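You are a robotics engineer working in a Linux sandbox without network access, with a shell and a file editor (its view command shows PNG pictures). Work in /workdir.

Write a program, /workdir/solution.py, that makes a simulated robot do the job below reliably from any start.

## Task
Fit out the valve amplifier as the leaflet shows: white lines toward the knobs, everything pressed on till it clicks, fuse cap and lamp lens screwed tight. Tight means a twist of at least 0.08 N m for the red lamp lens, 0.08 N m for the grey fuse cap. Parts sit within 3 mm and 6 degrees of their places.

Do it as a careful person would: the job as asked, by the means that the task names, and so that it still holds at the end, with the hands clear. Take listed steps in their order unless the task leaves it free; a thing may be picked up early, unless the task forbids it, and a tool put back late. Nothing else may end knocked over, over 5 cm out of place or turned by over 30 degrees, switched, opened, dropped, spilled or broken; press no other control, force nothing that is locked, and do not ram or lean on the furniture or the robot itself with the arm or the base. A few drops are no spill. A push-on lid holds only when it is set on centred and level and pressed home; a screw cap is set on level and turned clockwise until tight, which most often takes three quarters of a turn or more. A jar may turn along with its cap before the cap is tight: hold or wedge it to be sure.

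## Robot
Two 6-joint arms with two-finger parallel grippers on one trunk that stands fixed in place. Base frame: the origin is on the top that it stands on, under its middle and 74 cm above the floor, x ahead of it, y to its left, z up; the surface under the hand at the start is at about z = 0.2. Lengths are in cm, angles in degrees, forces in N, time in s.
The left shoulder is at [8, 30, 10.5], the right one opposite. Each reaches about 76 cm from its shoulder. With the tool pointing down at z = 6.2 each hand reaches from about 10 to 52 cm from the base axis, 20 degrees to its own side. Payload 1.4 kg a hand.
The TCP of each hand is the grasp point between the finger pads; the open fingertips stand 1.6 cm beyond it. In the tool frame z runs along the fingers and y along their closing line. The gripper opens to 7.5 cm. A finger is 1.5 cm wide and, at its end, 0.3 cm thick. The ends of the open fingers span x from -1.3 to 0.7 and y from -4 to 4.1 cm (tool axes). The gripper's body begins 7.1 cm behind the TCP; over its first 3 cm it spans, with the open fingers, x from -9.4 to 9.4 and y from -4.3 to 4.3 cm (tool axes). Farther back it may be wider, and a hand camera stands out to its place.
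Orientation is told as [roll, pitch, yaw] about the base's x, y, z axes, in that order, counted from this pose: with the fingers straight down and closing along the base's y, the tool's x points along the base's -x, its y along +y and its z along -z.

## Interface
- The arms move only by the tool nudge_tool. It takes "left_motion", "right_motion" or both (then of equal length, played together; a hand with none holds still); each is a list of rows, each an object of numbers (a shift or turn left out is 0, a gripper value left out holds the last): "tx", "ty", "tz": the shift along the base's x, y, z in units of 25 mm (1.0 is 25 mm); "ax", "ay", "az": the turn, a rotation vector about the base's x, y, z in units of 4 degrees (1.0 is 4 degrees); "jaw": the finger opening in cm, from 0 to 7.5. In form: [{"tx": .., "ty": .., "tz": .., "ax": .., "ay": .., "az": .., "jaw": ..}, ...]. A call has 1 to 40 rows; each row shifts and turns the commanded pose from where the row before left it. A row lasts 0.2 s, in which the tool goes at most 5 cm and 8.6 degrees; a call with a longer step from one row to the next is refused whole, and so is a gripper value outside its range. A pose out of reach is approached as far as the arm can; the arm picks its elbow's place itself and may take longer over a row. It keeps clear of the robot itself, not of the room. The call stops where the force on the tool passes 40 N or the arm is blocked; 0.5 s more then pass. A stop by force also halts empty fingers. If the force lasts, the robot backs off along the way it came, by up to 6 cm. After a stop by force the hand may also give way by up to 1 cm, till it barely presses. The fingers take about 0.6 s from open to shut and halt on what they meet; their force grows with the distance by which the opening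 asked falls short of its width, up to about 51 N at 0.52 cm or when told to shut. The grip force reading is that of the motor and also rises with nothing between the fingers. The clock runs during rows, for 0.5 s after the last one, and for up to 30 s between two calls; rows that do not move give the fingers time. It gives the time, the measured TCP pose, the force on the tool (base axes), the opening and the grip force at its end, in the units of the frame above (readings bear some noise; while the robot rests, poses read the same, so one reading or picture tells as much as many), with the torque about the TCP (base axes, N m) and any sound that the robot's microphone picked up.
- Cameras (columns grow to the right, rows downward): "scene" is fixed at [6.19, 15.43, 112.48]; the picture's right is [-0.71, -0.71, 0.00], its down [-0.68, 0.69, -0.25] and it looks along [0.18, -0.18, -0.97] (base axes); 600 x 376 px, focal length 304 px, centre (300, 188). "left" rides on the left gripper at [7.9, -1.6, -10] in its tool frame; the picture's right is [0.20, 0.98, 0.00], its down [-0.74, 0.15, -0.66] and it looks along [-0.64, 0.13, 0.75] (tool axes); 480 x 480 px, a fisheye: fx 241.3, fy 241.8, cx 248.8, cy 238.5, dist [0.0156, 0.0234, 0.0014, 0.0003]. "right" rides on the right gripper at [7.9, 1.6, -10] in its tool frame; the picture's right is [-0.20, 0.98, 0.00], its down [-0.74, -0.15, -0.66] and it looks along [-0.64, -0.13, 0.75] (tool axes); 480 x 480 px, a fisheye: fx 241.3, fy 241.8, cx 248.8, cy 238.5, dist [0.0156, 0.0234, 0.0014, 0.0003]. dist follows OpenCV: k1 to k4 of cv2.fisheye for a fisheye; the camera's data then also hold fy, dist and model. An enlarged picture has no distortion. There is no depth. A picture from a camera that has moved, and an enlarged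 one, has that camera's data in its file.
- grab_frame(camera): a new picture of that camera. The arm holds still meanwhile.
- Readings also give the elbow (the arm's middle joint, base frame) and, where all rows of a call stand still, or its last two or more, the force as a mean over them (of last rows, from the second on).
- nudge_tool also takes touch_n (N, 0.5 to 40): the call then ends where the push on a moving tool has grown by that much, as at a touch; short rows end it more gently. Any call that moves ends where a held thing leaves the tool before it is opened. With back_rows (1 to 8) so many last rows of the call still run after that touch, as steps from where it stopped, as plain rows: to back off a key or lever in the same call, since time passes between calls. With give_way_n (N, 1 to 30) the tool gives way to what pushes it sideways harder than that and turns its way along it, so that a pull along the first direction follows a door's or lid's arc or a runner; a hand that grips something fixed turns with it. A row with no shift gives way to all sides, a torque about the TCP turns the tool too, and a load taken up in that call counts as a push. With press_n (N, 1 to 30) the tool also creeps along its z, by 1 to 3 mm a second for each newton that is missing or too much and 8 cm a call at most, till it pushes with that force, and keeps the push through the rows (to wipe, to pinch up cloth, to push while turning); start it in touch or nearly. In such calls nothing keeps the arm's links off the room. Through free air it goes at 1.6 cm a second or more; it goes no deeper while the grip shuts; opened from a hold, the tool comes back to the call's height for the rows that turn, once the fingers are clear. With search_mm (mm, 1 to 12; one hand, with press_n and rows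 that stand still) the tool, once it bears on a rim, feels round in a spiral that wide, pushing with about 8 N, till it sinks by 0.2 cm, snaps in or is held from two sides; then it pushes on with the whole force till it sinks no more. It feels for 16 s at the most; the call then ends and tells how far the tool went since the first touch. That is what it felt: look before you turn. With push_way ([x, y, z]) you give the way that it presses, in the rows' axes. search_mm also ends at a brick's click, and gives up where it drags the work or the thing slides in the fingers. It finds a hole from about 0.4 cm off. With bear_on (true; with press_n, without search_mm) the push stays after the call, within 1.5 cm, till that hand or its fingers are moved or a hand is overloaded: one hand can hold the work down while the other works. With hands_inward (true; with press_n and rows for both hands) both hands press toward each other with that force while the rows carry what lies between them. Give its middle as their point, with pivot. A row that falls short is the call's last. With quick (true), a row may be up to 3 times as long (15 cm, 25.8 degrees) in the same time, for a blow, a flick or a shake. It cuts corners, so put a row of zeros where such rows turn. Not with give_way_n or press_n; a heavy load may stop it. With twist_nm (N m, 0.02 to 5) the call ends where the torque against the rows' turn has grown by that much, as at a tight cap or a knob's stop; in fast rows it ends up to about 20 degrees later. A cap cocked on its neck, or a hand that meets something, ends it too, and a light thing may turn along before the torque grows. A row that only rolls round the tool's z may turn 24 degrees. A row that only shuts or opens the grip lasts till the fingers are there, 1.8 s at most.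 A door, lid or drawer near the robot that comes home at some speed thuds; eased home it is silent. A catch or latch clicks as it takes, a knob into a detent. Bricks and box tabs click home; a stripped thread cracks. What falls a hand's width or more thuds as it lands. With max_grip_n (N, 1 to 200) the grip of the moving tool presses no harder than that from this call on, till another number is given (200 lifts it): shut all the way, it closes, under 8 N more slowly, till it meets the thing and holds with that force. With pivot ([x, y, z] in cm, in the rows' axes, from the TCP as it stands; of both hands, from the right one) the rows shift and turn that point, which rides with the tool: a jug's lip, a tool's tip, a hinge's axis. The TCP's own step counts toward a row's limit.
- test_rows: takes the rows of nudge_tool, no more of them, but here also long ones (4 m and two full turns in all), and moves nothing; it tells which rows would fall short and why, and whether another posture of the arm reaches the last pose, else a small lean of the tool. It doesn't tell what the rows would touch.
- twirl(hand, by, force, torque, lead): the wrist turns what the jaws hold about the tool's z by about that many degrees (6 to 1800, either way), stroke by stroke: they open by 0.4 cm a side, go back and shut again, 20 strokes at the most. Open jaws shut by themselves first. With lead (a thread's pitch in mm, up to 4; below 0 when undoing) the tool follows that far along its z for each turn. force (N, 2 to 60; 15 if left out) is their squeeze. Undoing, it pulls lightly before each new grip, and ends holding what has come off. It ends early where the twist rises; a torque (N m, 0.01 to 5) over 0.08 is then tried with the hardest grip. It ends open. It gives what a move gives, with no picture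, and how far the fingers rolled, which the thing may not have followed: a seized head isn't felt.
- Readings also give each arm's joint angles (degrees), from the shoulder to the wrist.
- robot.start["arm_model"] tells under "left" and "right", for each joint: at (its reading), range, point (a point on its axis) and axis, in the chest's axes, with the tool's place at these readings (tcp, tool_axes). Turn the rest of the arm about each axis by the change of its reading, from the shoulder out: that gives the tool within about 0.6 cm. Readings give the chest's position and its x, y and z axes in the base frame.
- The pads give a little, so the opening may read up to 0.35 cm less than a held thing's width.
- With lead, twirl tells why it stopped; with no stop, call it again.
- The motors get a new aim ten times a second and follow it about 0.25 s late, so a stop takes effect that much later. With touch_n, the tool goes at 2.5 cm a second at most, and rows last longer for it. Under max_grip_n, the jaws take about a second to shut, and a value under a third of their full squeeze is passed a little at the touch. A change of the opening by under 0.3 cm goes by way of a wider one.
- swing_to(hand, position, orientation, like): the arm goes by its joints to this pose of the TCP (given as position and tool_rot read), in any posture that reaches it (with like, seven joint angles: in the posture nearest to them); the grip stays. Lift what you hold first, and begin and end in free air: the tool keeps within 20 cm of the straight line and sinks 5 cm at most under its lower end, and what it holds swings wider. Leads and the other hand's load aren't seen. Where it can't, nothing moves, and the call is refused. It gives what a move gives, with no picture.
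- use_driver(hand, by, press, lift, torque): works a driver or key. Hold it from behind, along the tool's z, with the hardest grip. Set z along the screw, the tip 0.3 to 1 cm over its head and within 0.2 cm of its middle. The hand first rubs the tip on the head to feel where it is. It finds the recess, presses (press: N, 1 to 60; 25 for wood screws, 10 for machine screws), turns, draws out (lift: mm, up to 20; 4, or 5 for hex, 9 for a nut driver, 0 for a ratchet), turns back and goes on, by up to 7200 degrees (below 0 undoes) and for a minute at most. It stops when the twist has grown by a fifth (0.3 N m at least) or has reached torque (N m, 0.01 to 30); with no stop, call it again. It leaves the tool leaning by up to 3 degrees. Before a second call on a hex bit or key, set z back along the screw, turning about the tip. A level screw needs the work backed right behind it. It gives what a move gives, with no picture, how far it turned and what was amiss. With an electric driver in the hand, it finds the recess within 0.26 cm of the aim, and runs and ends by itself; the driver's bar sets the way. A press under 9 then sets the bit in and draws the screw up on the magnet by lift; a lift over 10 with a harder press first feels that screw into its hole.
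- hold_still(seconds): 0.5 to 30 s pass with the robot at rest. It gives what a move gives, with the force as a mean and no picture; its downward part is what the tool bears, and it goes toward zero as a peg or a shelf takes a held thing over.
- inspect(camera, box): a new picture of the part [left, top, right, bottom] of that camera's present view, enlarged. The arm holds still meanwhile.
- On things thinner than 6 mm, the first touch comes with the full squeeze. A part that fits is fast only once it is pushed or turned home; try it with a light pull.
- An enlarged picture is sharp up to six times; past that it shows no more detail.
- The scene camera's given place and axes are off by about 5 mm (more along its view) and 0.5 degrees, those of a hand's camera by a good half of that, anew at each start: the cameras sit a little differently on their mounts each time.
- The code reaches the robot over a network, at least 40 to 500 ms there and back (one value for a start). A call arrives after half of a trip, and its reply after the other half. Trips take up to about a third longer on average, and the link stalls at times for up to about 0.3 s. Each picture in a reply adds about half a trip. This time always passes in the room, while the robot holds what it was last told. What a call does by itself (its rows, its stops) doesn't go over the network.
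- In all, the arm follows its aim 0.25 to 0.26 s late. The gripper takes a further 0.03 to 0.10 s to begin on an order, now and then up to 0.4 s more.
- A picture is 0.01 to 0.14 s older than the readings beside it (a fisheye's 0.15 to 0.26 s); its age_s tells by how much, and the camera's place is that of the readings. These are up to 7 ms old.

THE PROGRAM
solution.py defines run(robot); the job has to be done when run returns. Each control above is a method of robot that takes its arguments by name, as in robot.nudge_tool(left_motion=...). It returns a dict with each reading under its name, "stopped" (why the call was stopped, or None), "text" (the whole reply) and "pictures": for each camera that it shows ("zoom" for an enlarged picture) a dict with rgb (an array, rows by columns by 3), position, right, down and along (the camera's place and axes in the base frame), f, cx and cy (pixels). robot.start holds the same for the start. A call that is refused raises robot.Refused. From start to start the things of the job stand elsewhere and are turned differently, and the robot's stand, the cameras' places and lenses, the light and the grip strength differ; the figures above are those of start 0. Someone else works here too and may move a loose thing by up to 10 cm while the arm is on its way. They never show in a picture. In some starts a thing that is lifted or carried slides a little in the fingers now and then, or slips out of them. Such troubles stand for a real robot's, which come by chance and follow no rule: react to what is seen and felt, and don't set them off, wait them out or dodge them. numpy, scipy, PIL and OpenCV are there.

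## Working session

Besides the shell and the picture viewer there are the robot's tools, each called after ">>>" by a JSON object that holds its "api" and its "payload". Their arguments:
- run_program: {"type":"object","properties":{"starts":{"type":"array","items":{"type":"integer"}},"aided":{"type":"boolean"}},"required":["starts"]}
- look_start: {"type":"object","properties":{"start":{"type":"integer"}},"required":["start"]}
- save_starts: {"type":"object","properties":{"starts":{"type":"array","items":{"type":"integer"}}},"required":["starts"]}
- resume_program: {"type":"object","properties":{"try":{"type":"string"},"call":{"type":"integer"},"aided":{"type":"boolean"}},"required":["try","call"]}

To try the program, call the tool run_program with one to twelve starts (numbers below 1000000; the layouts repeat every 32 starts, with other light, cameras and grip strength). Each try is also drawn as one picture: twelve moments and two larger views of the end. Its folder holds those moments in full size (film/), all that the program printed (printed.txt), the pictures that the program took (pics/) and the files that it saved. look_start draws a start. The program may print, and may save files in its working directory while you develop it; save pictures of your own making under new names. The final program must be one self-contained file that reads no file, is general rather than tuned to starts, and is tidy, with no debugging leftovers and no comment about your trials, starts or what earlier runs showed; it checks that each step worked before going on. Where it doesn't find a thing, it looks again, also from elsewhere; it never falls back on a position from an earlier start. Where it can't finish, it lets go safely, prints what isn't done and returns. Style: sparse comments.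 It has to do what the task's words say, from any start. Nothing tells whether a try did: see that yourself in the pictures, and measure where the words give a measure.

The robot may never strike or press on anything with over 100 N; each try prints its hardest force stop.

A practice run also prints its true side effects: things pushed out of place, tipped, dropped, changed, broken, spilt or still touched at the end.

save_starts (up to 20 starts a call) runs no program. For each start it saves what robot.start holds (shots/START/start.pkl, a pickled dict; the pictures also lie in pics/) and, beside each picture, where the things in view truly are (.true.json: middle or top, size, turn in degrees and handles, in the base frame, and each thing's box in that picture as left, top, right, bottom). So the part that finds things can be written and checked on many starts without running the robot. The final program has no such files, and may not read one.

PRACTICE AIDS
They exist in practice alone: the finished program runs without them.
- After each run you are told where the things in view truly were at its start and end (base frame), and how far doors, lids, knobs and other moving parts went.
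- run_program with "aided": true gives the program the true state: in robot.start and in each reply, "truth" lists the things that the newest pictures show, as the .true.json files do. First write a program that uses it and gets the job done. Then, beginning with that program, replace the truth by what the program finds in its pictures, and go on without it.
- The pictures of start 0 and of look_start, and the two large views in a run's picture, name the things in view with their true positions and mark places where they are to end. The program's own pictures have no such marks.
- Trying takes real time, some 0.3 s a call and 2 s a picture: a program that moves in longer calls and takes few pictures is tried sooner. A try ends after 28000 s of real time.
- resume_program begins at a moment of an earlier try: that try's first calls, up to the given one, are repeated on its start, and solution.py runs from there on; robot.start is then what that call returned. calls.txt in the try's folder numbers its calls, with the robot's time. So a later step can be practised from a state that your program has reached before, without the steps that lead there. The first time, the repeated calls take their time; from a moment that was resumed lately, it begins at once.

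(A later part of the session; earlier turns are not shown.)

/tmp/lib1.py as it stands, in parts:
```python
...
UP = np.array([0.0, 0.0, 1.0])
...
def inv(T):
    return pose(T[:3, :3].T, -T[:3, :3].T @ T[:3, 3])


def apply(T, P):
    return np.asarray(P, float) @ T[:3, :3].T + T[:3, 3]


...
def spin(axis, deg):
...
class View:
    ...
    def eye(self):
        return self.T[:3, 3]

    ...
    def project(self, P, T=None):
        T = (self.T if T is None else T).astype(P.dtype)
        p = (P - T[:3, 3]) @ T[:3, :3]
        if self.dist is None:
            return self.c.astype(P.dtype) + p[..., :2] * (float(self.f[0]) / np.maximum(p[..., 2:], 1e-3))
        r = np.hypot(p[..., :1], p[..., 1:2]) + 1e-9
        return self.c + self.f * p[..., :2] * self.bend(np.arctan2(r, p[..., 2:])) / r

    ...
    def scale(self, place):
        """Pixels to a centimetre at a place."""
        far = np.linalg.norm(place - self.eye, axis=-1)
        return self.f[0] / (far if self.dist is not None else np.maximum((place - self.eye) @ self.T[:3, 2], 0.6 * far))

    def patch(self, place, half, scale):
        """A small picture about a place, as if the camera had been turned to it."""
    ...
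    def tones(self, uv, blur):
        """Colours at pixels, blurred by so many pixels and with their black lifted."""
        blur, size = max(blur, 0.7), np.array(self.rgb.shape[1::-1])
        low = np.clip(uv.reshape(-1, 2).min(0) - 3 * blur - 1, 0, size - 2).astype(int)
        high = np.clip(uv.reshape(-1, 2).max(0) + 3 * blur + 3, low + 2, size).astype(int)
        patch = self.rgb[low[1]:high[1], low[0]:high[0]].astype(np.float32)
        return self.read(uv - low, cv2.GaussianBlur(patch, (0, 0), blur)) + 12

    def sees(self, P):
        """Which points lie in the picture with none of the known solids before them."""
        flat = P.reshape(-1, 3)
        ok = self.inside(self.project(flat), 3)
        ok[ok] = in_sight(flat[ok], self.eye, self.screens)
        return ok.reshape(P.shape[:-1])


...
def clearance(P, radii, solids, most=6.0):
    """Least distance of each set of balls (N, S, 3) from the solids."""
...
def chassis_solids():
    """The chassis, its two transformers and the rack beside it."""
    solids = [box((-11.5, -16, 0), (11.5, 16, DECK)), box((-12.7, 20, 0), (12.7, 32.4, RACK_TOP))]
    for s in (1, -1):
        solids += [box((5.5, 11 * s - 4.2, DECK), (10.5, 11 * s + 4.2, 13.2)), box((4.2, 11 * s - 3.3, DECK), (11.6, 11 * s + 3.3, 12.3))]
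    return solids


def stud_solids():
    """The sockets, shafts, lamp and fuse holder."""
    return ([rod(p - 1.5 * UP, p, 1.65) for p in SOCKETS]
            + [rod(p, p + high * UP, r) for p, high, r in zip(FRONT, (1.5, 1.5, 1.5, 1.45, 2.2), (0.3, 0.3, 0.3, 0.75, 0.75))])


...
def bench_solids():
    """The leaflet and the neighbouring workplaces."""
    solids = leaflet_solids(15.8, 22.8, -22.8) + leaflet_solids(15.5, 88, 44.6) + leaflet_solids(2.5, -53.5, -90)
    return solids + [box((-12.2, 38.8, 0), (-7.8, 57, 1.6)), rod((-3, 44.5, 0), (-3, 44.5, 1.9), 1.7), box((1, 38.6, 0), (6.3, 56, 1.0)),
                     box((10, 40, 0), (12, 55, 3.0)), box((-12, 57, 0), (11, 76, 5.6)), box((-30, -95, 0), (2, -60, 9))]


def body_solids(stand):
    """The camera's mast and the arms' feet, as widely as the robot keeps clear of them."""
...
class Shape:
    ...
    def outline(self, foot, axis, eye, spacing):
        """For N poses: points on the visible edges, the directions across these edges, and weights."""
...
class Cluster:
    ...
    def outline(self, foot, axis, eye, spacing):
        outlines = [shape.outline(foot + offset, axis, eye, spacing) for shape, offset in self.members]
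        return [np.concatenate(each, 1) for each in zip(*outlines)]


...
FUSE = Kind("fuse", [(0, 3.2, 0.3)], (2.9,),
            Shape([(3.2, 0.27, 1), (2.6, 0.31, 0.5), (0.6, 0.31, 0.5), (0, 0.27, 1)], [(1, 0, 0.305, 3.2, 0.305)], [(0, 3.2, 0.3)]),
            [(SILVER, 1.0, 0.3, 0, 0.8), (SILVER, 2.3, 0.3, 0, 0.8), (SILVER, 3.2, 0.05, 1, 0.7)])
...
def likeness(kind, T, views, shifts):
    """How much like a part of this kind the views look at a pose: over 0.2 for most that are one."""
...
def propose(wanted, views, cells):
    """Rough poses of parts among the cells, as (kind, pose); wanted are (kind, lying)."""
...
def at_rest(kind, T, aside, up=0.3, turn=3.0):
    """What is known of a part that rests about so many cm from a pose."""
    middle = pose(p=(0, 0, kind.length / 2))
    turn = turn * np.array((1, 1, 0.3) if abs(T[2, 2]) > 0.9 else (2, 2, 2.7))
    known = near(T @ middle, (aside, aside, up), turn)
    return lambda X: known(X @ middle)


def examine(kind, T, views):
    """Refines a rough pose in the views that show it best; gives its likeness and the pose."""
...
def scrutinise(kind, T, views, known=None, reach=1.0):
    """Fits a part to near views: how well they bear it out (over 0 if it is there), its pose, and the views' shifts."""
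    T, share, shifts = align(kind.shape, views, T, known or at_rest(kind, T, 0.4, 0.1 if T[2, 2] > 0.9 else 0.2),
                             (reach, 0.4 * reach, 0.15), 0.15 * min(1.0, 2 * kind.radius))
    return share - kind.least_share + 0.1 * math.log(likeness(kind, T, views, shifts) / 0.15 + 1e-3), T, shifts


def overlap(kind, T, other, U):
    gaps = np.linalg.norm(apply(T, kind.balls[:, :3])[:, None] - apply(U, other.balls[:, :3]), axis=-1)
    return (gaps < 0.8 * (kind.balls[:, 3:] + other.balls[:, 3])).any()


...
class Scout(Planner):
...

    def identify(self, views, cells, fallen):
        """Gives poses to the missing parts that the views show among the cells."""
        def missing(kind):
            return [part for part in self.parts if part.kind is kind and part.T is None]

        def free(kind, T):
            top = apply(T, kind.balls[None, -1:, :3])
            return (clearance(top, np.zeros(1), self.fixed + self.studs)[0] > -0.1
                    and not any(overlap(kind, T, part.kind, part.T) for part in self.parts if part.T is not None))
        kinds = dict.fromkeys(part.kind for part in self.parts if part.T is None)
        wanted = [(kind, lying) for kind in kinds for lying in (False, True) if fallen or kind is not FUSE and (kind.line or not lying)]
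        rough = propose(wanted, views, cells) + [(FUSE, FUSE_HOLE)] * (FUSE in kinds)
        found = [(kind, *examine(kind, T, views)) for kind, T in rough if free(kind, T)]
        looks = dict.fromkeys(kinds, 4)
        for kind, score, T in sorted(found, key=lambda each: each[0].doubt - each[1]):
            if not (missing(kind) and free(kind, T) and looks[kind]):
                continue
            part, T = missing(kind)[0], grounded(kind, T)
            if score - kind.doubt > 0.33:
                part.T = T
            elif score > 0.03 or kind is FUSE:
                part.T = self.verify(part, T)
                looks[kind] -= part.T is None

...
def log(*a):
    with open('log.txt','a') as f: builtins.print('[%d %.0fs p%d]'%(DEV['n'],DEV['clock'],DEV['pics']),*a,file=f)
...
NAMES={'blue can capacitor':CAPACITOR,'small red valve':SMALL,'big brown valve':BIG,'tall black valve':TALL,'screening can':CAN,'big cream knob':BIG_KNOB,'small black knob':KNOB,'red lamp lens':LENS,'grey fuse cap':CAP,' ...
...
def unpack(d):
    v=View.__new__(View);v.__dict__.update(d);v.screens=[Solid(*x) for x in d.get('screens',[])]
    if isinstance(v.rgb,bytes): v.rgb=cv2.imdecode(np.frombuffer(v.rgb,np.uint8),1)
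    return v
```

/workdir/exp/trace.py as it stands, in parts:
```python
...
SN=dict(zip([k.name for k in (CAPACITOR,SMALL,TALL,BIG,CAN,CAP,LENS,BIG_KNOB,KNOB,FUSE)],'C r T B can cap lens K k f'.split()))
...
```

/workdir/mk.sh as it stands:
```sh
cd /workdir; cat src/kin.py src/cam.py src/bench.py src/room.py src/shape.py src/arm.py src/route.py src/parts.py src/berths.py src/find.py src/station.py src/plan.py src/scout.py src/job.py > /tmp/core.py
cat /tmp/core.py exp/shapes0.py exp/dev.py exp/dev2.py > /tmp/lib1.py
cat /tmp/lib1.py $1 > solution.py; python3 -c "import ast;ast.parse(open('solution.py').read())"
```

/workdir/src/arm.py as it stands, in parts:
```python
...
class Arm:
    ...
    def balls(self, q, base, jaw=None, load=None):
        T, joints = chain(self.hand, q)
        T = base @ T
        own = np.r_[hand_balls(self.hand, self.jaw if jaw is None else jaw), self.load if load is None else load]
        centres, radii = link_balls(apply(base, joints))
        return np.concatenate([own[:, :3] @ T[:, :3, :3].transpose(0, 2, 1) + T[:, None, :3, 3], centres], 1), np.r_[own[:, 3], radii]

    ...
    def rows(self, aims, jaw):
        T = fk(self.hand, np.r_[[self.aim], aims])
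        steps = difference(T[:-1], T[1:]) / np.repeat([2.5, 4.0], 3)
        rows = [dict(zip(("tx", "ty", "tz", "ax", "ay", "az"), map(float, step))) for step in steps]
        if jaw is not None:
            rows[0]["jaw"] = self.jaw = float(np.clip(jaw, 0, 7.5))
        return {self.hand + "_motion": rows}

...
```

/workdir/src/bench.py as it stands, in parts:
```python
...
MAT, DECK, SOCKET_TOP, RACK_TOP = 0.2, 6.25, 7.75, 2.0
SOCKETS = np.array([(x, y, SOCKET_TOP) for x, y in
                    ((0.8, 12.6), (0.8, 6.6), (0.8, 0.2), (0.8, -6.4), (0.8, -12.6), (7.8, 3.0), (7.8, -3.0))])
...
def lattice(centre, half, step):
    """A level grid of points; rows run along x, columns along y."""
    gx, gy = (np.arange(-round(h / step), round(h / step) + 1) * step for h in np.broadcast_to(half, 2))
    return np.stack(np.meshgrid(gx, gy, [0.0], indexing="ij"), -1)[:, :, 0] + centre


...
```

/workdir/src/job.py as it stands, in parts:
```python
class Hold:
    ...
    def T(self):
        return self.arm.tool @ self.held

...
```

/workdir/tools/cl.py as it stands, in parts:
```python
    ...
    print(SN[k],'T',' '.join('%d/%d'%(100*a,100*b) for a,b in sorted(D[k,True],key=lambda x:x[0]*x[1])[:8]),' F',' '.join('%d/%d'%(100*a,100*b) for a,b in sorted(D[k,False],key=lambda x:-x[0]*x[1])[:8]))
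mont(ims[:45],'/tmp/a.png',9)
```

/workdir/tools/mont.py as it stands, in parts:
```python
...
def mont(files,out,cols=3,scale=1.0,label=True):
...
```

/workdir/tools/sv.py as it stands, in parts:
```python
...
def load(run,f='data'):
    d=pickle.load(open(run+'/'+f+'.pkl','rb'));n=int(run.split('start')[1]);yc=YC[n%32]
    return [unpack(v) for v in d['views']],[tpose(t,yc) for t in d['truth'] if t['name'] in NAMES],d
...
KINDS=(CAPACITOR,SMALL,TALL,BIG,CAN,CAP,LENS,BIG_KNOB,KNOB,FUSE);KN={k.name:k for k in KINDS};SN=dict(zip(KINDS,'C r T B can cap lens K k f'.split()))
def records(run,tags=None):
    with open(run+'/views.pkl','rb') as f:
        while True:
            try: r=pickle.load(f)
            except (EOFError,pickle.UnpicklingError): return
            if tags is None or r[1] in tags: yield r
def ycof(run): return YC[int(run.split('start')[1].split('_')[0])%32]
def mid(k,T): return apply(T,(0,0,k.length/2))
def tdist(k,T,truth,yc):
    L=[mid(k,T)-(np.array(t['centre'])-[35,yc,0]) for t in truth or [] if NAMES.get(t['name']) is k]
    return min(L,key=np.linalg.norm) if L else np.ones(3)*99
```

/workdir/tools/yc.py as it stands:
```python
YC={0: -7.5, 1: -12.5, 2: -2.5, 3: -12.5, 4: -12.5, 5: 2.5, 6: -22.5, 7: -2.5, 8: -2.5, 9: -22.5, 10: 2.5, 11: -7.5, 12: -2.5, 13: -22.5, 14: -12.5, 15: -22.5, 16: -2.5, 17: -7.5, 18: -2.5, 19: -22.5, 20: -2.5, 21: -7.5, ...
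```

```bash
cd /workdir; df -h . | tail -1; sh mk.sh /dev/null; cat > tools/ds.py <<'E'
# one small file per scrutinise call: /tmp/ds/N.pkl
from sv import *
import os
os.makedirs('/tmp/ds',exist_ok=True);idx=[]
for f in sorted(glob.glob('runs/*/views.pkl')):
    run=f[:-10];yc=ycof(run)
    if int(run[5:8])<24: continue
    for n,tag,views,a,truth in records(run,('pick','study','verify')):
        if len(a)<3 or len(a[2])!=3 or np.ndim(a[2][0]): continue
        k=KN[a[0]];T0,(proof,T,sh)=a[1],a[2]
        name='%s_%d'%(run[5:].replace('start',''),n)
        e0,e1=tdist(k,T0,truth,yc),tdist(k,T,truth,yc)
        p='/tmp/ds/%s.pkl'%name
        if not os.path.exists(p): pickle.dump((tag,k.name,T0,views,truth,yc),open(p,'wb'))
        idx.append((name,tag,SN[k],T0[2,2]<.9,proof,np.linalg.norm(e0),np.linalg.norm(e1),len(views)))
pickle.dump(idx,open('/tmp/ds/index','wb'));print(len(idx))
for s in SN.values():
    for ly in (0,1):
        for tag in ('pick','study','verify'):
            R=[r for r in idx if r[2]==s and r[3]==ly and r[1]==tag]
            if R:
                P=sorted(r[4] for r in R if r[5]<1.5);N=sorted(r[4] for r in R if r[5]>=1.5)
                print(s,ly,tag,len(P),np.array(P[:5]),'med %.2f'%np.median(P or [0]),'| neg',len(N),np.array(N[-3:]))
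E
python3 tools/ds.py; cat tools/mont.py
```

```text
/dev/vda        252G  6.3G   75G   8% /
857
C 0 pick 43 [0.16 0.17 0.22 0.22 0.22] med 0.32 | neg 0 []
C 0 study 51 [0.16 0.16 0.18 0.21 0.22] med 0.29 | neg 0 []
C 0 verify 7 [0.03 0.08 0.16 0.32 0.39] med 0.32 | neg 0 []
C 1 pick 4 [0.17 0.2  0.22 0.37] med 0.21 | neg 0 []
C 1 study 4 [0.09 0.19 0.32 0.34] med 0.26 | neg 0 []
C 1 verify 3 [0.08 0.28 0.3 ] med 0.28 | neg 0 []
r 0 pick 30 [0.04 0.05 0.11 0.12 0.13] med 0.22 | neg 0 []
r 0 study 35 [0.09 0.16 0.17 0.2  0.2 ] med 0.25 | neg 0 []
r 0 verify 6 [0.13 0.15 0.22 0.22 0.26] med 0.22 | neg 0 []
r 1 pick 14 [0.12 0.14 0.15 0.16 0.18] med 0.19 | neg 1 [-0.07]
r 1 study 14 [0.1  0.13 0.13 0.14 0.14] med 0.16 | neg 1 [0.02]
r 1 verify 8 [-0.19  0.07  0.09  0.14  0.15] med 0.15 | neg 2 [-0.08  0.1 ]
T 0 pick 27 [0.03 0.07 0.12 0.13 0.13] med 0.16 | neg 0 []
T 0 study 10 [0.14 0.2  0.21 0.21 0.21] med 0.22 | neg 0 []
T 0 verify 5 [0.15 0.16 0.18 0.22 0.26] med 0.18 | neg 7 [-0.28 -0.18 -0.12]
T 1 pick 19 [0.06 0.09 0.1  0.13 0.15] med 0.17 | neg 1 [-0.53]
T 1 study 23 [-0.23 -0.21  0.06  0.08  0.11] med 0.16 | neg 0 []
T 1 verify 22 [-0.2  -0.19 -0.18 -0.04 -0.03] med 0.07 | neg 7 [-0.26 -0.25 -0.22]
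B 0 pick 24 [-0.26 -0.13 -0.04 -0.04 -0.03] med 0.06 | neg 0 []
B 0 study 15 [0.02 0.07 0.11 0.12 0.13] med 0.16 | neg 0 []
B 0 verify 10 [-0.03 -0.01  0.07  0.07  0.1 ] med 0.11 | neg 14 [-0.28 -0.27 -0.27]
B 1 pick 50 [-0.16 -0.02  0.    0.01  0.01] med 0.09 | neg 0 []
B 1 study 50 [-0.01  0.01  0.02  0.03  0.04] med 0.09 | neg 0 []
B 1 verify 34 [-0.16 -0.1  -0.05 -0.    0.01] med 0.09 | neg 19 [-0.11 -0.1  -0.04]
can 0 pick 27 [-0.08  0.16  0.18  0.21  0.23] med 0.32 | neg 0 []
can 0 study 32 [0.11 0.12 0.14 0.14 0.14] med 0.38 | neg 0 []
can 0 verify 13 [-0.02  0.18  0.21  0.29  0.3 ] med 0.36 | neg 0 []
cap 0 pick 9 [-0.04 -0.03 -0.    0.03  0.03] med 0.03 | neg 0 []
cap 0 study 11 [-0.07 -0.01  0.02  0.06  0.08] med 0.12 | neg 0 []
cap 0 verify 7 [0.14 0.19 0.2  0.22 0.24] med 0.22 | neg 31 [-0.28 -0.21 -0.14]
cap 1 verify 0 [] med 0.00 | neg 4 [-0.42 -0.26 -0.12]
lens 0 pick 9 [0.03 0.1  0.13 0.19 0.19] med 0.19 | neg 1 [-0.84]
lens 0 study 16 [-0.07  0.04  0.05  0.06  0.06] med 0.09 | neg 0 []
lens 0 verify 2 [0.16 0.23] med 0.19 | neg 0 []
K 0 pick 10 [0.14 0.18 0.19 0.19 0.2 ] med 0.20 | neg 0 []
K 0 study 10 [-0.04 -0.01  0.08  0.09  0.1 ] med 0.11 | neg 0 []
K 0 verify 2 [-0.14  0.19] med 0.03 | neg 2 [-0.56 -0.48]
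k 0 pick 22 [-1.24 -1.24 -1.24 -0.76  0.19] med 0.32 | neg 1 [-0.78]
k 0 study 37 [0.12 0.14 0.16 0.18 0.22] med 0.31 | neg 0 []
k 0 verify 6 [0.25 0.28 0.29 0.34 0.36] med 0.32 | neg 0 []
f 0 pick 9 [-0.31 -0.    0.    0.02  0.06] med 0.06 | neg 0 []
f 0 study 9 [0.   0.02 0.14 0.15 0.18] med 0.18 | neg 0 []
f 0 verify 22 [-0.61 -0.4  -0.09 -0.02 -0.02] med 0.14 | neg 0 []
f 1 study 0 [] med 0.00 | neg 1 [0.05]
f 1 verify 0 [] med 0.00 | neg 4 [-0.07 -0.    0.03]
import sys
from PIL import Image, ImageDraw
def mont(files,out,cols=3,scale=1.0,label=True):
    ims=[Image.open(f).convert('RGB') if isinstance(f,str) else Image.fromarray(f) for f in files]
    if scale!=1: ims=[i.resize((int(i.width*scale),int(i.height*scale)),Image.LANCZOS) for i in ims]
    w=max(i.width for i in ims);h=max(i.height for i in ims)
    rows=(len(ims)+cols-1)//cols
    W=Image.new('RGB',(w*min(cols,len(ims)),h*rows))
    for k,i in enumerate(ims):
        if label and isinstance(files[k],str): ImageDraw.Draw(i).text((2,2),'/'.join(files[k].split('/')[-3:]).replace('pics/',''),fill=(255,255,0))
        W.paste(i,((k%cols)*w,(k//cols)*h))
    W.save(out)
if __name__=='__main__':
    mont(sys.argv[4:],sys.argv[1],int(sys.argv[2]),float(sys.argv[3]))
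```

```bash
cd /workdir; cat > tools/dsv.py <<'E'
from sv import *
from PIL import Image,ImageDraw
IDX=pickle.load(open('/tmp/ds/index','rb'))
def case(name):
    tag,k,T0,views,truth,yc=pickle.load(open('/tmp/ds/%s.pkl'%name,'rb'));return tag,KN[k],T0,[unpack(v) for v in views],truth,yc
def redo(tag,k,T0,views):
    return scrutinise(k,T0,views,at_rest(k,T0,0.05,0.05,0.5),1.5) if tag=='pick' else scrutinise(k,T0,views)
def draw(k,T,v,sh,txt,size=200,half=None):
    half=half or .6*k.length+1.8;p=v.patch(mid(k,T)+sh,half,size/2/half);im=np.clip(p.rgb,0,255).astype(np.uint8).copy()
    P,_,w=(a[0] for a in k.shape.outline(T[None,:3,3]+sh,T[None,:3,2],v.eye,.35))
    for uv,ok in zip(p.project(P[w>0]),v.sees(P[w>0])): cv2.circle(im,tuple(int(round(x)) for x in uv),0,(255,255,0) if ok else (255,0,255),-1)
    I=Image.fromarray(im);ImageDraw.Draw(I).text((1,1),txt,fill=(0,255,255));return np.array(I)
if __name__=='__main__':
    ims=[]
    for r in IDX:
        if r[5]<1.5 and r[4]<-.035 or r[5]>1.5 and r[4]>-.035:
            tag,k,T0,V,truth,yc=case(r[0]);proof,T,sh=redo(tag,k,T0,V)
            ims.append(draw(k,T,V[-1],sh[-1],'%s %s%d %s\n%.2f L%.2f e%.1f>%.1f'%(r[0],r[1][0],len(V),r[2],proof,likeness(k,T,V,sh),r[5],r[6]),176))
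    mont(ims,'/tmp/a.png',8);print(len(ims))
E
rm -f /tmp/a.png; python3 tools/dsv.py
```

```text
34
```

View /tmp/a.png

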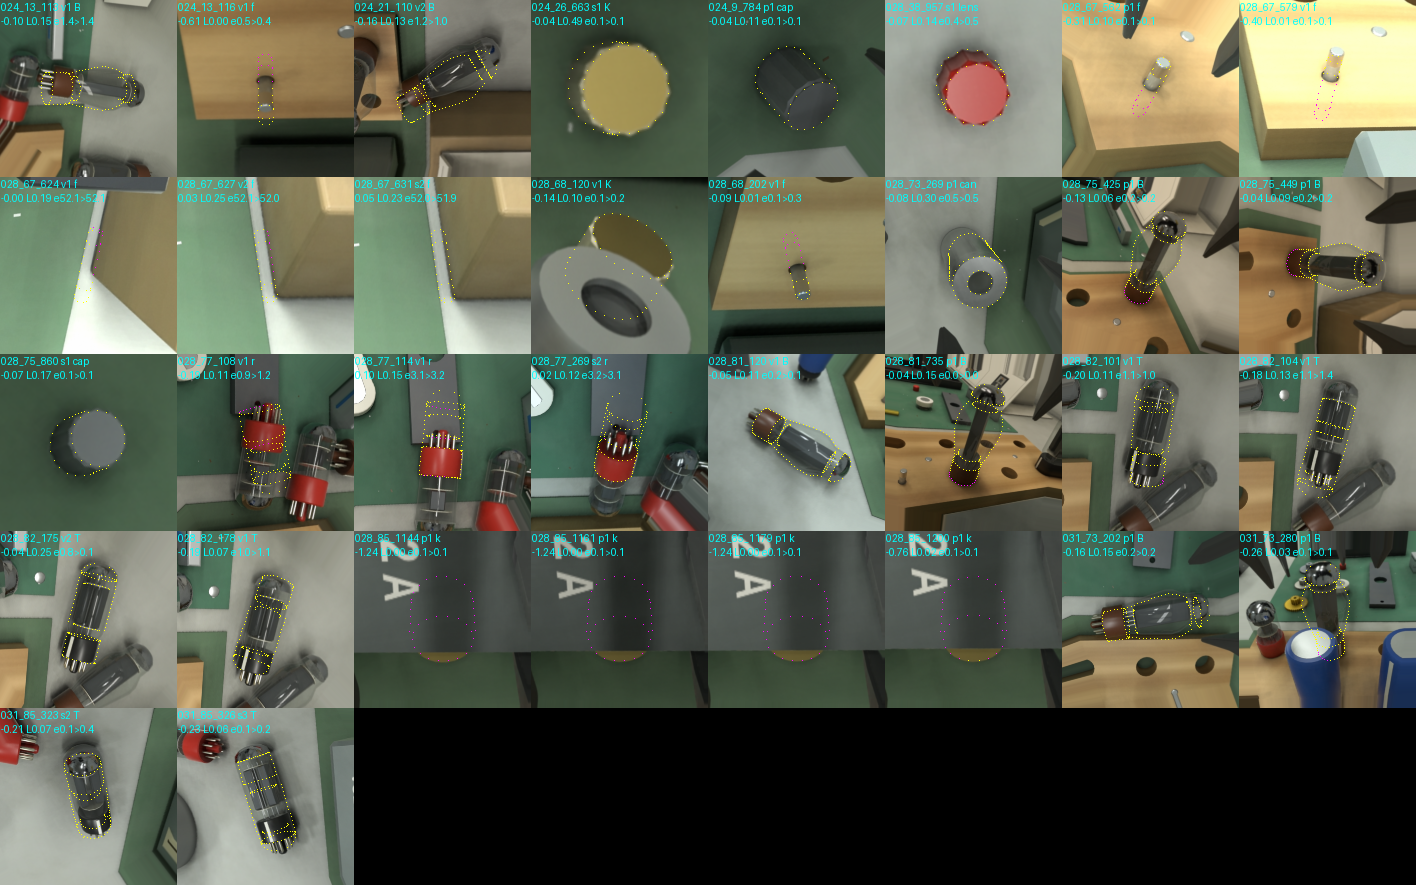

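```bash
cd /workdir; cat > tools/id0.py <<'E'
from sv import *
import os
os.makedirs('/tmp/id',exist_ok=True)
for f in sorted(glob.glob('runs/*/views.pkl')):
    run=f[:-10];yc=ycof(run)
    if int(run[5:8])<24: continue
    for n,tag,views,a,truth in records(run,('identify',)):
        name='%s_%d'%(run[5:].replace('start',''),n)
        if len(a)<5: continue
        if not os.path.exists('/tmp/id/%s.pkl'%name): pickle.dump((views,a,yc),open('/tmp/id/%s.pkl'%name,'wb'))
E
python3 tools/id0.py; cat > tools/id1.py <<'E'
from dsv import *
import time
def load_id(name):
    views,(cells,fallen,stand,truth,parts),yc=pickle.load(open('/tmp/id/%s.pkl'%name,'rb'))
    V=[unpack(v) for v in views];parts=[(KN[k],T) for k,T in parts]
    tr=[(NAMES[t['name']],np.array(t['centre'])-[35,yc,0],t.get('tilt') or 0) for t in truth if t['name'] in NAMES and 'cartr' not in t['name']]
    tr=[t for i,t in enumerate(tr) if not any(u[0] is t[0] and np.linalg.norm(u[1]-t[1])<1.5 for u in tr[:i])]
    kinds=[k for k in KINDS if any(a is k and T is None for a,T in parts)]
    miss=[t for t in tr if t[0] in kinds and not any(a is t[0] and T is not None and np.linalg.norm(mid(a,T)-t[1])<2.5 for a,T in parts)]
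    return V,cells,fallen,stand,parts,kinds,miss,tr
def evaluate(name):
    V,cells,fallen,stand,parts,kinds,miss,tr=load_id(name);t0=time.time()
    fixed=chassis_solids()+bench_solids()+body_solids(stand)+stud_solids()
    wanted=[(kind,lying) for kind in kinds for lying in (False,True) if kind is not FUSE and (fallen or kind.line or not lying)]
    def free(kind,T): return clearance(apply(T,kind.balls[None,-1:,:3]),np.zeros(1),fixed)[0]>-.1 and not any(overlap(kind,T,a,U) for a,U in parts if U is not None)
    found=[(k,*examine(k,T,V)) for k,T in propose(wanted,V,cells) if free(k,T)];out=[]
    for k,c,tilt in miss:
        if np.linalg.norm((cells-c)[:,:2],axis=1).min()>2.5 and len(cells)<=200: continue
        mine=[s for a,s,T in found if a is k and np.linalg.norm(mid(k,T)-c)<1.5]
        false=[s for a,s,T in found if a is k and min(np.linalg.norm(mid(k,T)-t[1]) for t in tr)>3]
        s=max(mine,default=0)
        out.append((name,SN[k],c,tilt,s,sum(f>s for f in false),max(false,default=0),sum(v.sees(c+UP*(k.radius*.8))and v.scale(c)>4 for v in V)))
    return out
if __name__=='__main__':
    from multiprocessing import Pool
    names=[n for n in sorted(f[8:-4] for f in glob.glob('/tmp/id/*.pkl'))]
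    R=sum(Pool(2).map(evaluate,names,1),[]);pickle.dump(R,open('/tmp/id1.pkl','wb'))
    print(len(names),len(R),sum(r[4]<.05 or r[5]>1 for r in R))
    for r in R:
        if r[4]<.05 or r[5]>1: print(r[0],r[1],np.round(r[2]),'t%d s%.2f rank%d f%.2f views%d'%r[3:])
E
export OMP_NUM_THREADS=1 OPENBLAS_NUM_THREADS=1; time python3 tools/id1.py
```

```text
52 270 14
028_68_104 cap [-19.   2.   1.] t0 s0.07 rank4 f0.14 views4
028_68_257 cap [-19.   2.   1.] t0 s0.00 rank6 f0.18 views4
028_69_175 B [ 9. 44.  2.] t84 s0.00 rank8 f0.10 views6
028_69_574 B [ 9. 44.  2.] t84 s0.00 rank7 f0.08 views4
028_69_616 B [ 9. 44.  2.] t84 s0.00 rank8 f0.10 views3
028_69_669 B [ 9. 44.  2.] t84 s0.00 rank8 f0.07 views4
028_69_87 B [ 9. 44.  2.] t84 s0.00 rank10 f0.16 views4
028_77_171 B [15. 37.  2.] t85 s0.00 rank4 f0.04 views3
028_77_293 B [15. 37.  2.] t85 s0.00 rank5 f0.06 views4
028_81_1026 cap [ 15. -34.   1.] t0 s0.00 rank5 f0.11 views5
028_81_104 cap [ 15. -34.   1.] t0 s0.00 rank6 f0.11 views6
028_81_1074 cap [ 15. -34.   1.] t0 s0.00 rank11 f0.12 views7
028_81_210 cap [ 15. -34.   1.] t0 s0.00 rank7 f0.15 views8
028_81_971 cap [ 15. -34.   1.] t0 s0.05 rank9 f0.24 views8
real	3m2.716s
user	5m53.303s
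sys	0m4.111s
```

```bash
cd /workdir; cat > tools/id2.py <<'E'
from id1 import *
ims=[]
for name,s in (a.split(':') for a in sys.argv[1:]):
    V,cells,fallen,stand,parts,kinds,miss,tr=load_id(name);row=[]
    for k,c,tilt in [m for m in miss if SN[m[0]]==s][-1:]:
        for v in V:
            if v.sees(c+UP*(k.radius*.8)) and v.scale(c)>4:
                h=.6*k.length+3;I=Image.fromarray(np.clip(v.patch(c,h,80/h).rgb,0,255).astype(np.uint8));ImageDraw.Draw(I).text((1,1),'%s %.0f'%(name,v.scale(c)),fill=(0,255,255));row.append(np.array(I))
    ims+=(row+[np.zeros((9,9,3),np.uint8)]*8)[:8]
mont(ims,'/tmp/a.png',8)
E
rm /tmp/a.png; python3 tools/id2.py 028_68_104:cap 028_68_257:cap 028_69_175:B 028_69_574:B 028_77_293:B 028_81_104:cap 028_81_971:cap
```

```text
(no output)
```

View /tmp/a.png

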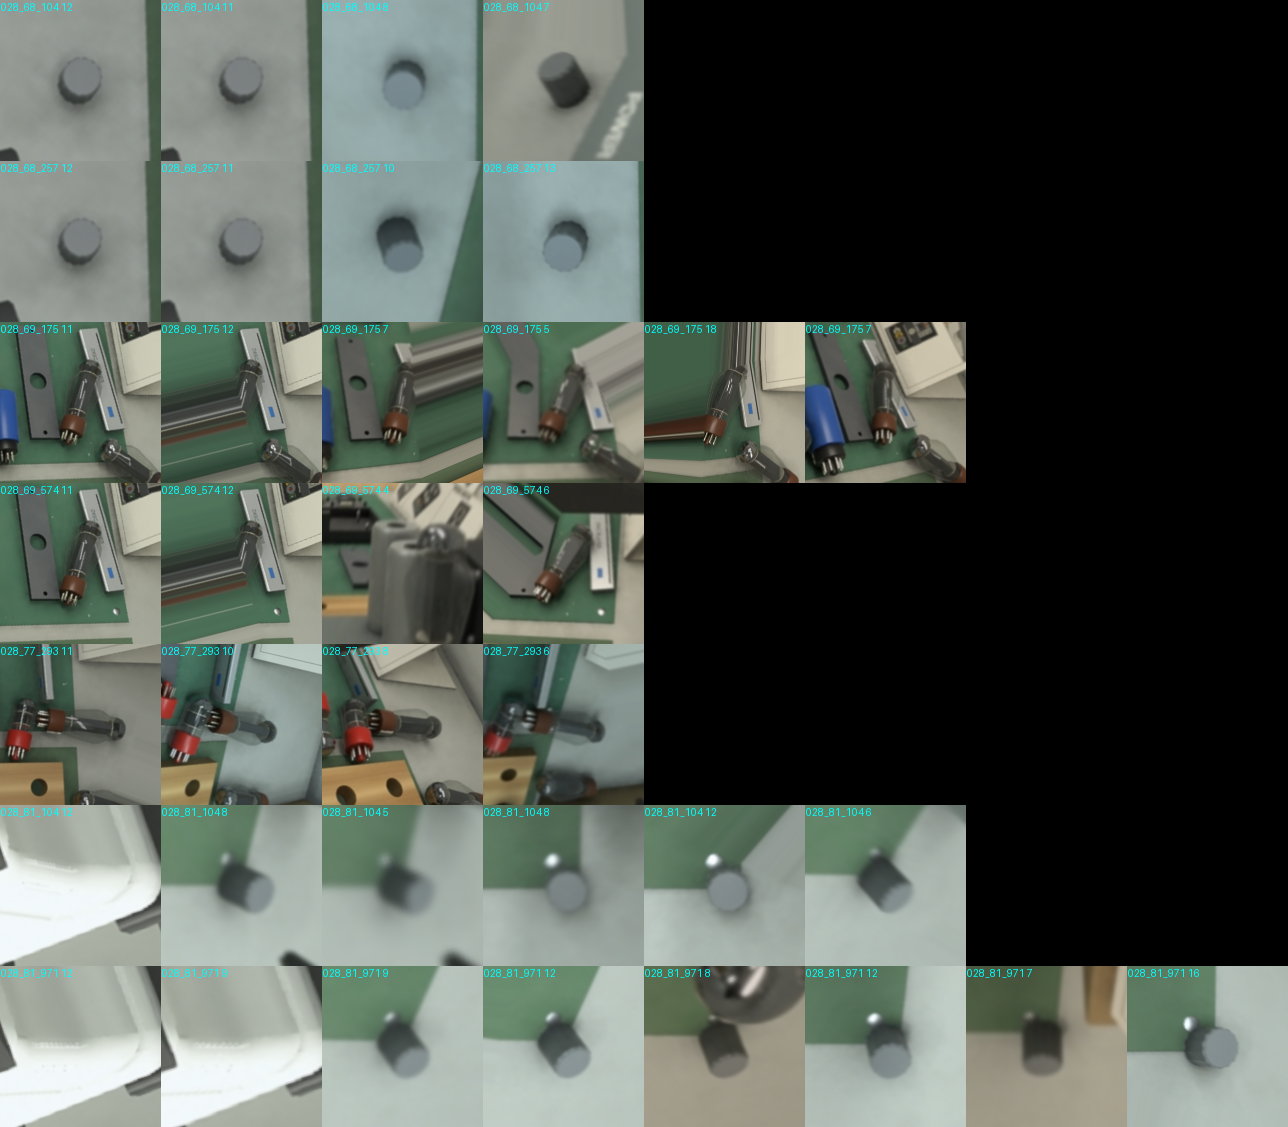

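```bash
cd /workdir; cat > tools/cast.py <<'E'
from id1 import *
def col(v,P):
    P=P[v.sees(P)]
    if len(P)<25: return None
    t=np.log(v.tones(v.project(P),1.5));return np.median(t@np.float32([(1,0,1/3),(-1,-1,1/3),(0,1,1/3)]),0)
A=lattice(np.array([0.,0,0.05]),(34,46),1.5).reshape(-1,3)
TAB=A[(A[:,0]<-18)&(A[:,1]>-36)|(A[:,0]>16)&(abs(A[:,1])>24)];MATP=A[(abs(A[:,0])<13)&(A[:,1]<-17)&(A[:,1]>-32)];DK=lattice(np.array([-2.,0,DECK+.05]),(8,15),1.).reshape(-1,3)
SK=np.array([s+1.25*spin(2,a)[:,0]+.03*UP for s in SOCKETS for a in range(0,360,30)])
if __name__=='__main__':
  for name in sys.argv[1:]:
    V=load_id(name)[0];rows={}
    for v in V:
        cam='S' if v.doubt==.07 else 'L' if (inv(load_id.__globals__['pose']()) is not None) and any(abs(s.T[1,3]-v.screens[len(v.screens)-1].T[1,3])<0 for s in v.screens) else 'H'
        if cam=='H':
            n=len(chassis_solids()+bench_solids()+body_solids(np.eye(4)));rods=[s for s in v.screens[n:] if len(s.half)==2];cam='L' if rods[0].T[1,3]>rods[-3].T[1,3] else 'R'
        for nm,P in (('tab',TAB),('mat',MATP),('deck',DK),('sock',SK)):
            c=col(v,P)
            if c is not None: rows.setdefault(cam,{}).setdefault(nm,[]).append(c)
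    for cam in sorted(rows): print(name[4:6],cam,*['%s%s±%s'%(nm[0],np.round(np.median(c,0)*100).astype(int),np.round(np.std(c,0)*100).astype(int)) for nm,c in sorted(rows[cam].items())])
E
python3 tools/cast.py 028_68_104 028_81_104 028_69_87 $(ls /tmp/id | grep 028_67 | head -1 | cut -d. -f1) 028_77_171 | tr -s ' '; cat src/bench.py | sed -n 1,30p
```

```text
68 L d[-17 1 479]±[0 0 6] m[-31 -18 458]±[0 0 0] t[-13 -1 504]±[0 0 5]
68 R d[ -7 -5 485]±[0 0 1] m[-20 -23 452]±[0 0 7] t[ -2 -7 502]±[0 0 5]
68 S d[ -8 -2 490]±[ 0 0 10] m[-21 -21 450]±[0 0 0] t[ -3 -4 494]±[0 0 6]
81 L d[ -1 -9 497]±[0 0 9] m[-15 -29 449]±[0 0 0] t[ 3 -11 504]±[0 0 5]
81 R d[-11 -3 497]±[0 0 6] m[-24 -21 475]±[0 0 4] s[ -4 -8 532]±[0 0 9] t[ -6 -4 520]±[0 0 3]
81 S d[ -8 -6 487]±[0 0 2] t[ -3 -7 519]±[0 0 2]
69 L d[ -2 -8 505]±[0 0 0] m[-16 -27 458]±[0 0 0] s[ 5 -14 539]±[0 0 0] t[ 2 -10 509]±[ 0 1 12]
69 R d[ -4 -8 472]±[ 0 1 18] m[-17 -25 455]±[0 0 2] s[ 4 -13 507]±[0 0 3] t[ 1 -9 500]±[0 0 3]
69 S d[ -6 -6 495]±[0 0 1] m[-20 -25 462]±[0 0 2] s[ 1 -13 538]±[0 0 0] t[ -2 -8 512]±[0 1 6]
67 L d[ -6 -5 469]±[0 0 0] t[ -1 -6 503]±[0 0 0]
67 R d[ -9 -4 531]±[0 0 2] t[ -1 -2 557]±[1 2 1]
67 S d[ -3 -5 503]±[0 0 8] s[ -1 -6 432]±[0 0 0] t[ 1 -8 519]±[0 0 6]
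77 L d[-15 -1 467]±[0 0 4] m[-23 -13 454]±[0 0 0] s[ -7 -7 503]±[0 0 9] t[-10 -2 508]±[0 0 3]
77 R d[ -5 -6 475]±[ 0 0 12] m[-18 -24 454]±[0 0 7] s[ 2 -12 498]±[0 0 0] t[ 0 -7 509]±[0 1 8]
77 S d[ -6 -4 491]±[0 0 2] m[-20 -23 450]±[0 0 1] s[ 1 -11 522]±[0 0 2] t[ -2 -6 494]±[0 0 8]


# All places are told in the bench frame: on the table under the middle of the chassis, knobs toward -x.
MAT, DECK, SOCKET_TOP, RACK_TOP = 0.2, 6.25, 7.75, 2.0
SOCKETS = np.array([(x, y, SOCKET_TOP) for x, y in
                    ((0.8, 12.6), (0.8, 6.6), (0.8, 0.2), (0.8, -6.4), (0.8, -12.6), (7.8, 3.0), (7.8, -3.0))])
FRONT = np.array([(-6.8, y, DECK) for y in (11.8, 5.65, 0.0, -6.2, -12.2)])
RACK_HOLES = np.array([(x, y, RACK_TOP) for x in (-9.6, -3.2, 3.2, 9.6) for y in (23.0, 29.4)][1:])
GAP = 13.75  # x of the gap between the chassis and the leaflet's stand
FUSE_HOLE = pose(p=(-9.6, 23.0, MAT))  # the rack's narrow hole


def lattice(centre, half, step):
    """A level grid of points; rows run along x, columns along y."""
    gx, gy = (np.arange(-round(h / step), round(h / step) + 1) * step for h in np.broadcast_to(half, 2))
    return np.stack(np.meshgrid(gx, gy, [0.0], indexing="ij"), -1)[:, :, 0] + centre


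def peak(score):
    """Offset of a map's highest point from the map's middle, in cells, and its height."""
    at = np.array(np.unravel_index(score.argmax(), score.shape))
    fine = np.zeros(2)
    if (at > 0).all() and (at < np.array(score.shape) - 1).all():
        for k, line in enumerate((score[at[0] - 1:at[0] + 2, at[1]], score[at[0], at[1] - 1:at[1] + 2])):
            fine[k] = 0.5 * (line[0] - line[2]) / (line[0] - 2 * line[1] + line[2] - 1e-9)
    return at + fine - (np.array(score.shape) - 1) / 2, float(score.max())


def draw_socket():
    x, y, _ = np.moveaxis(lattice(0, 2.2, 0.02), -1, 0)
```

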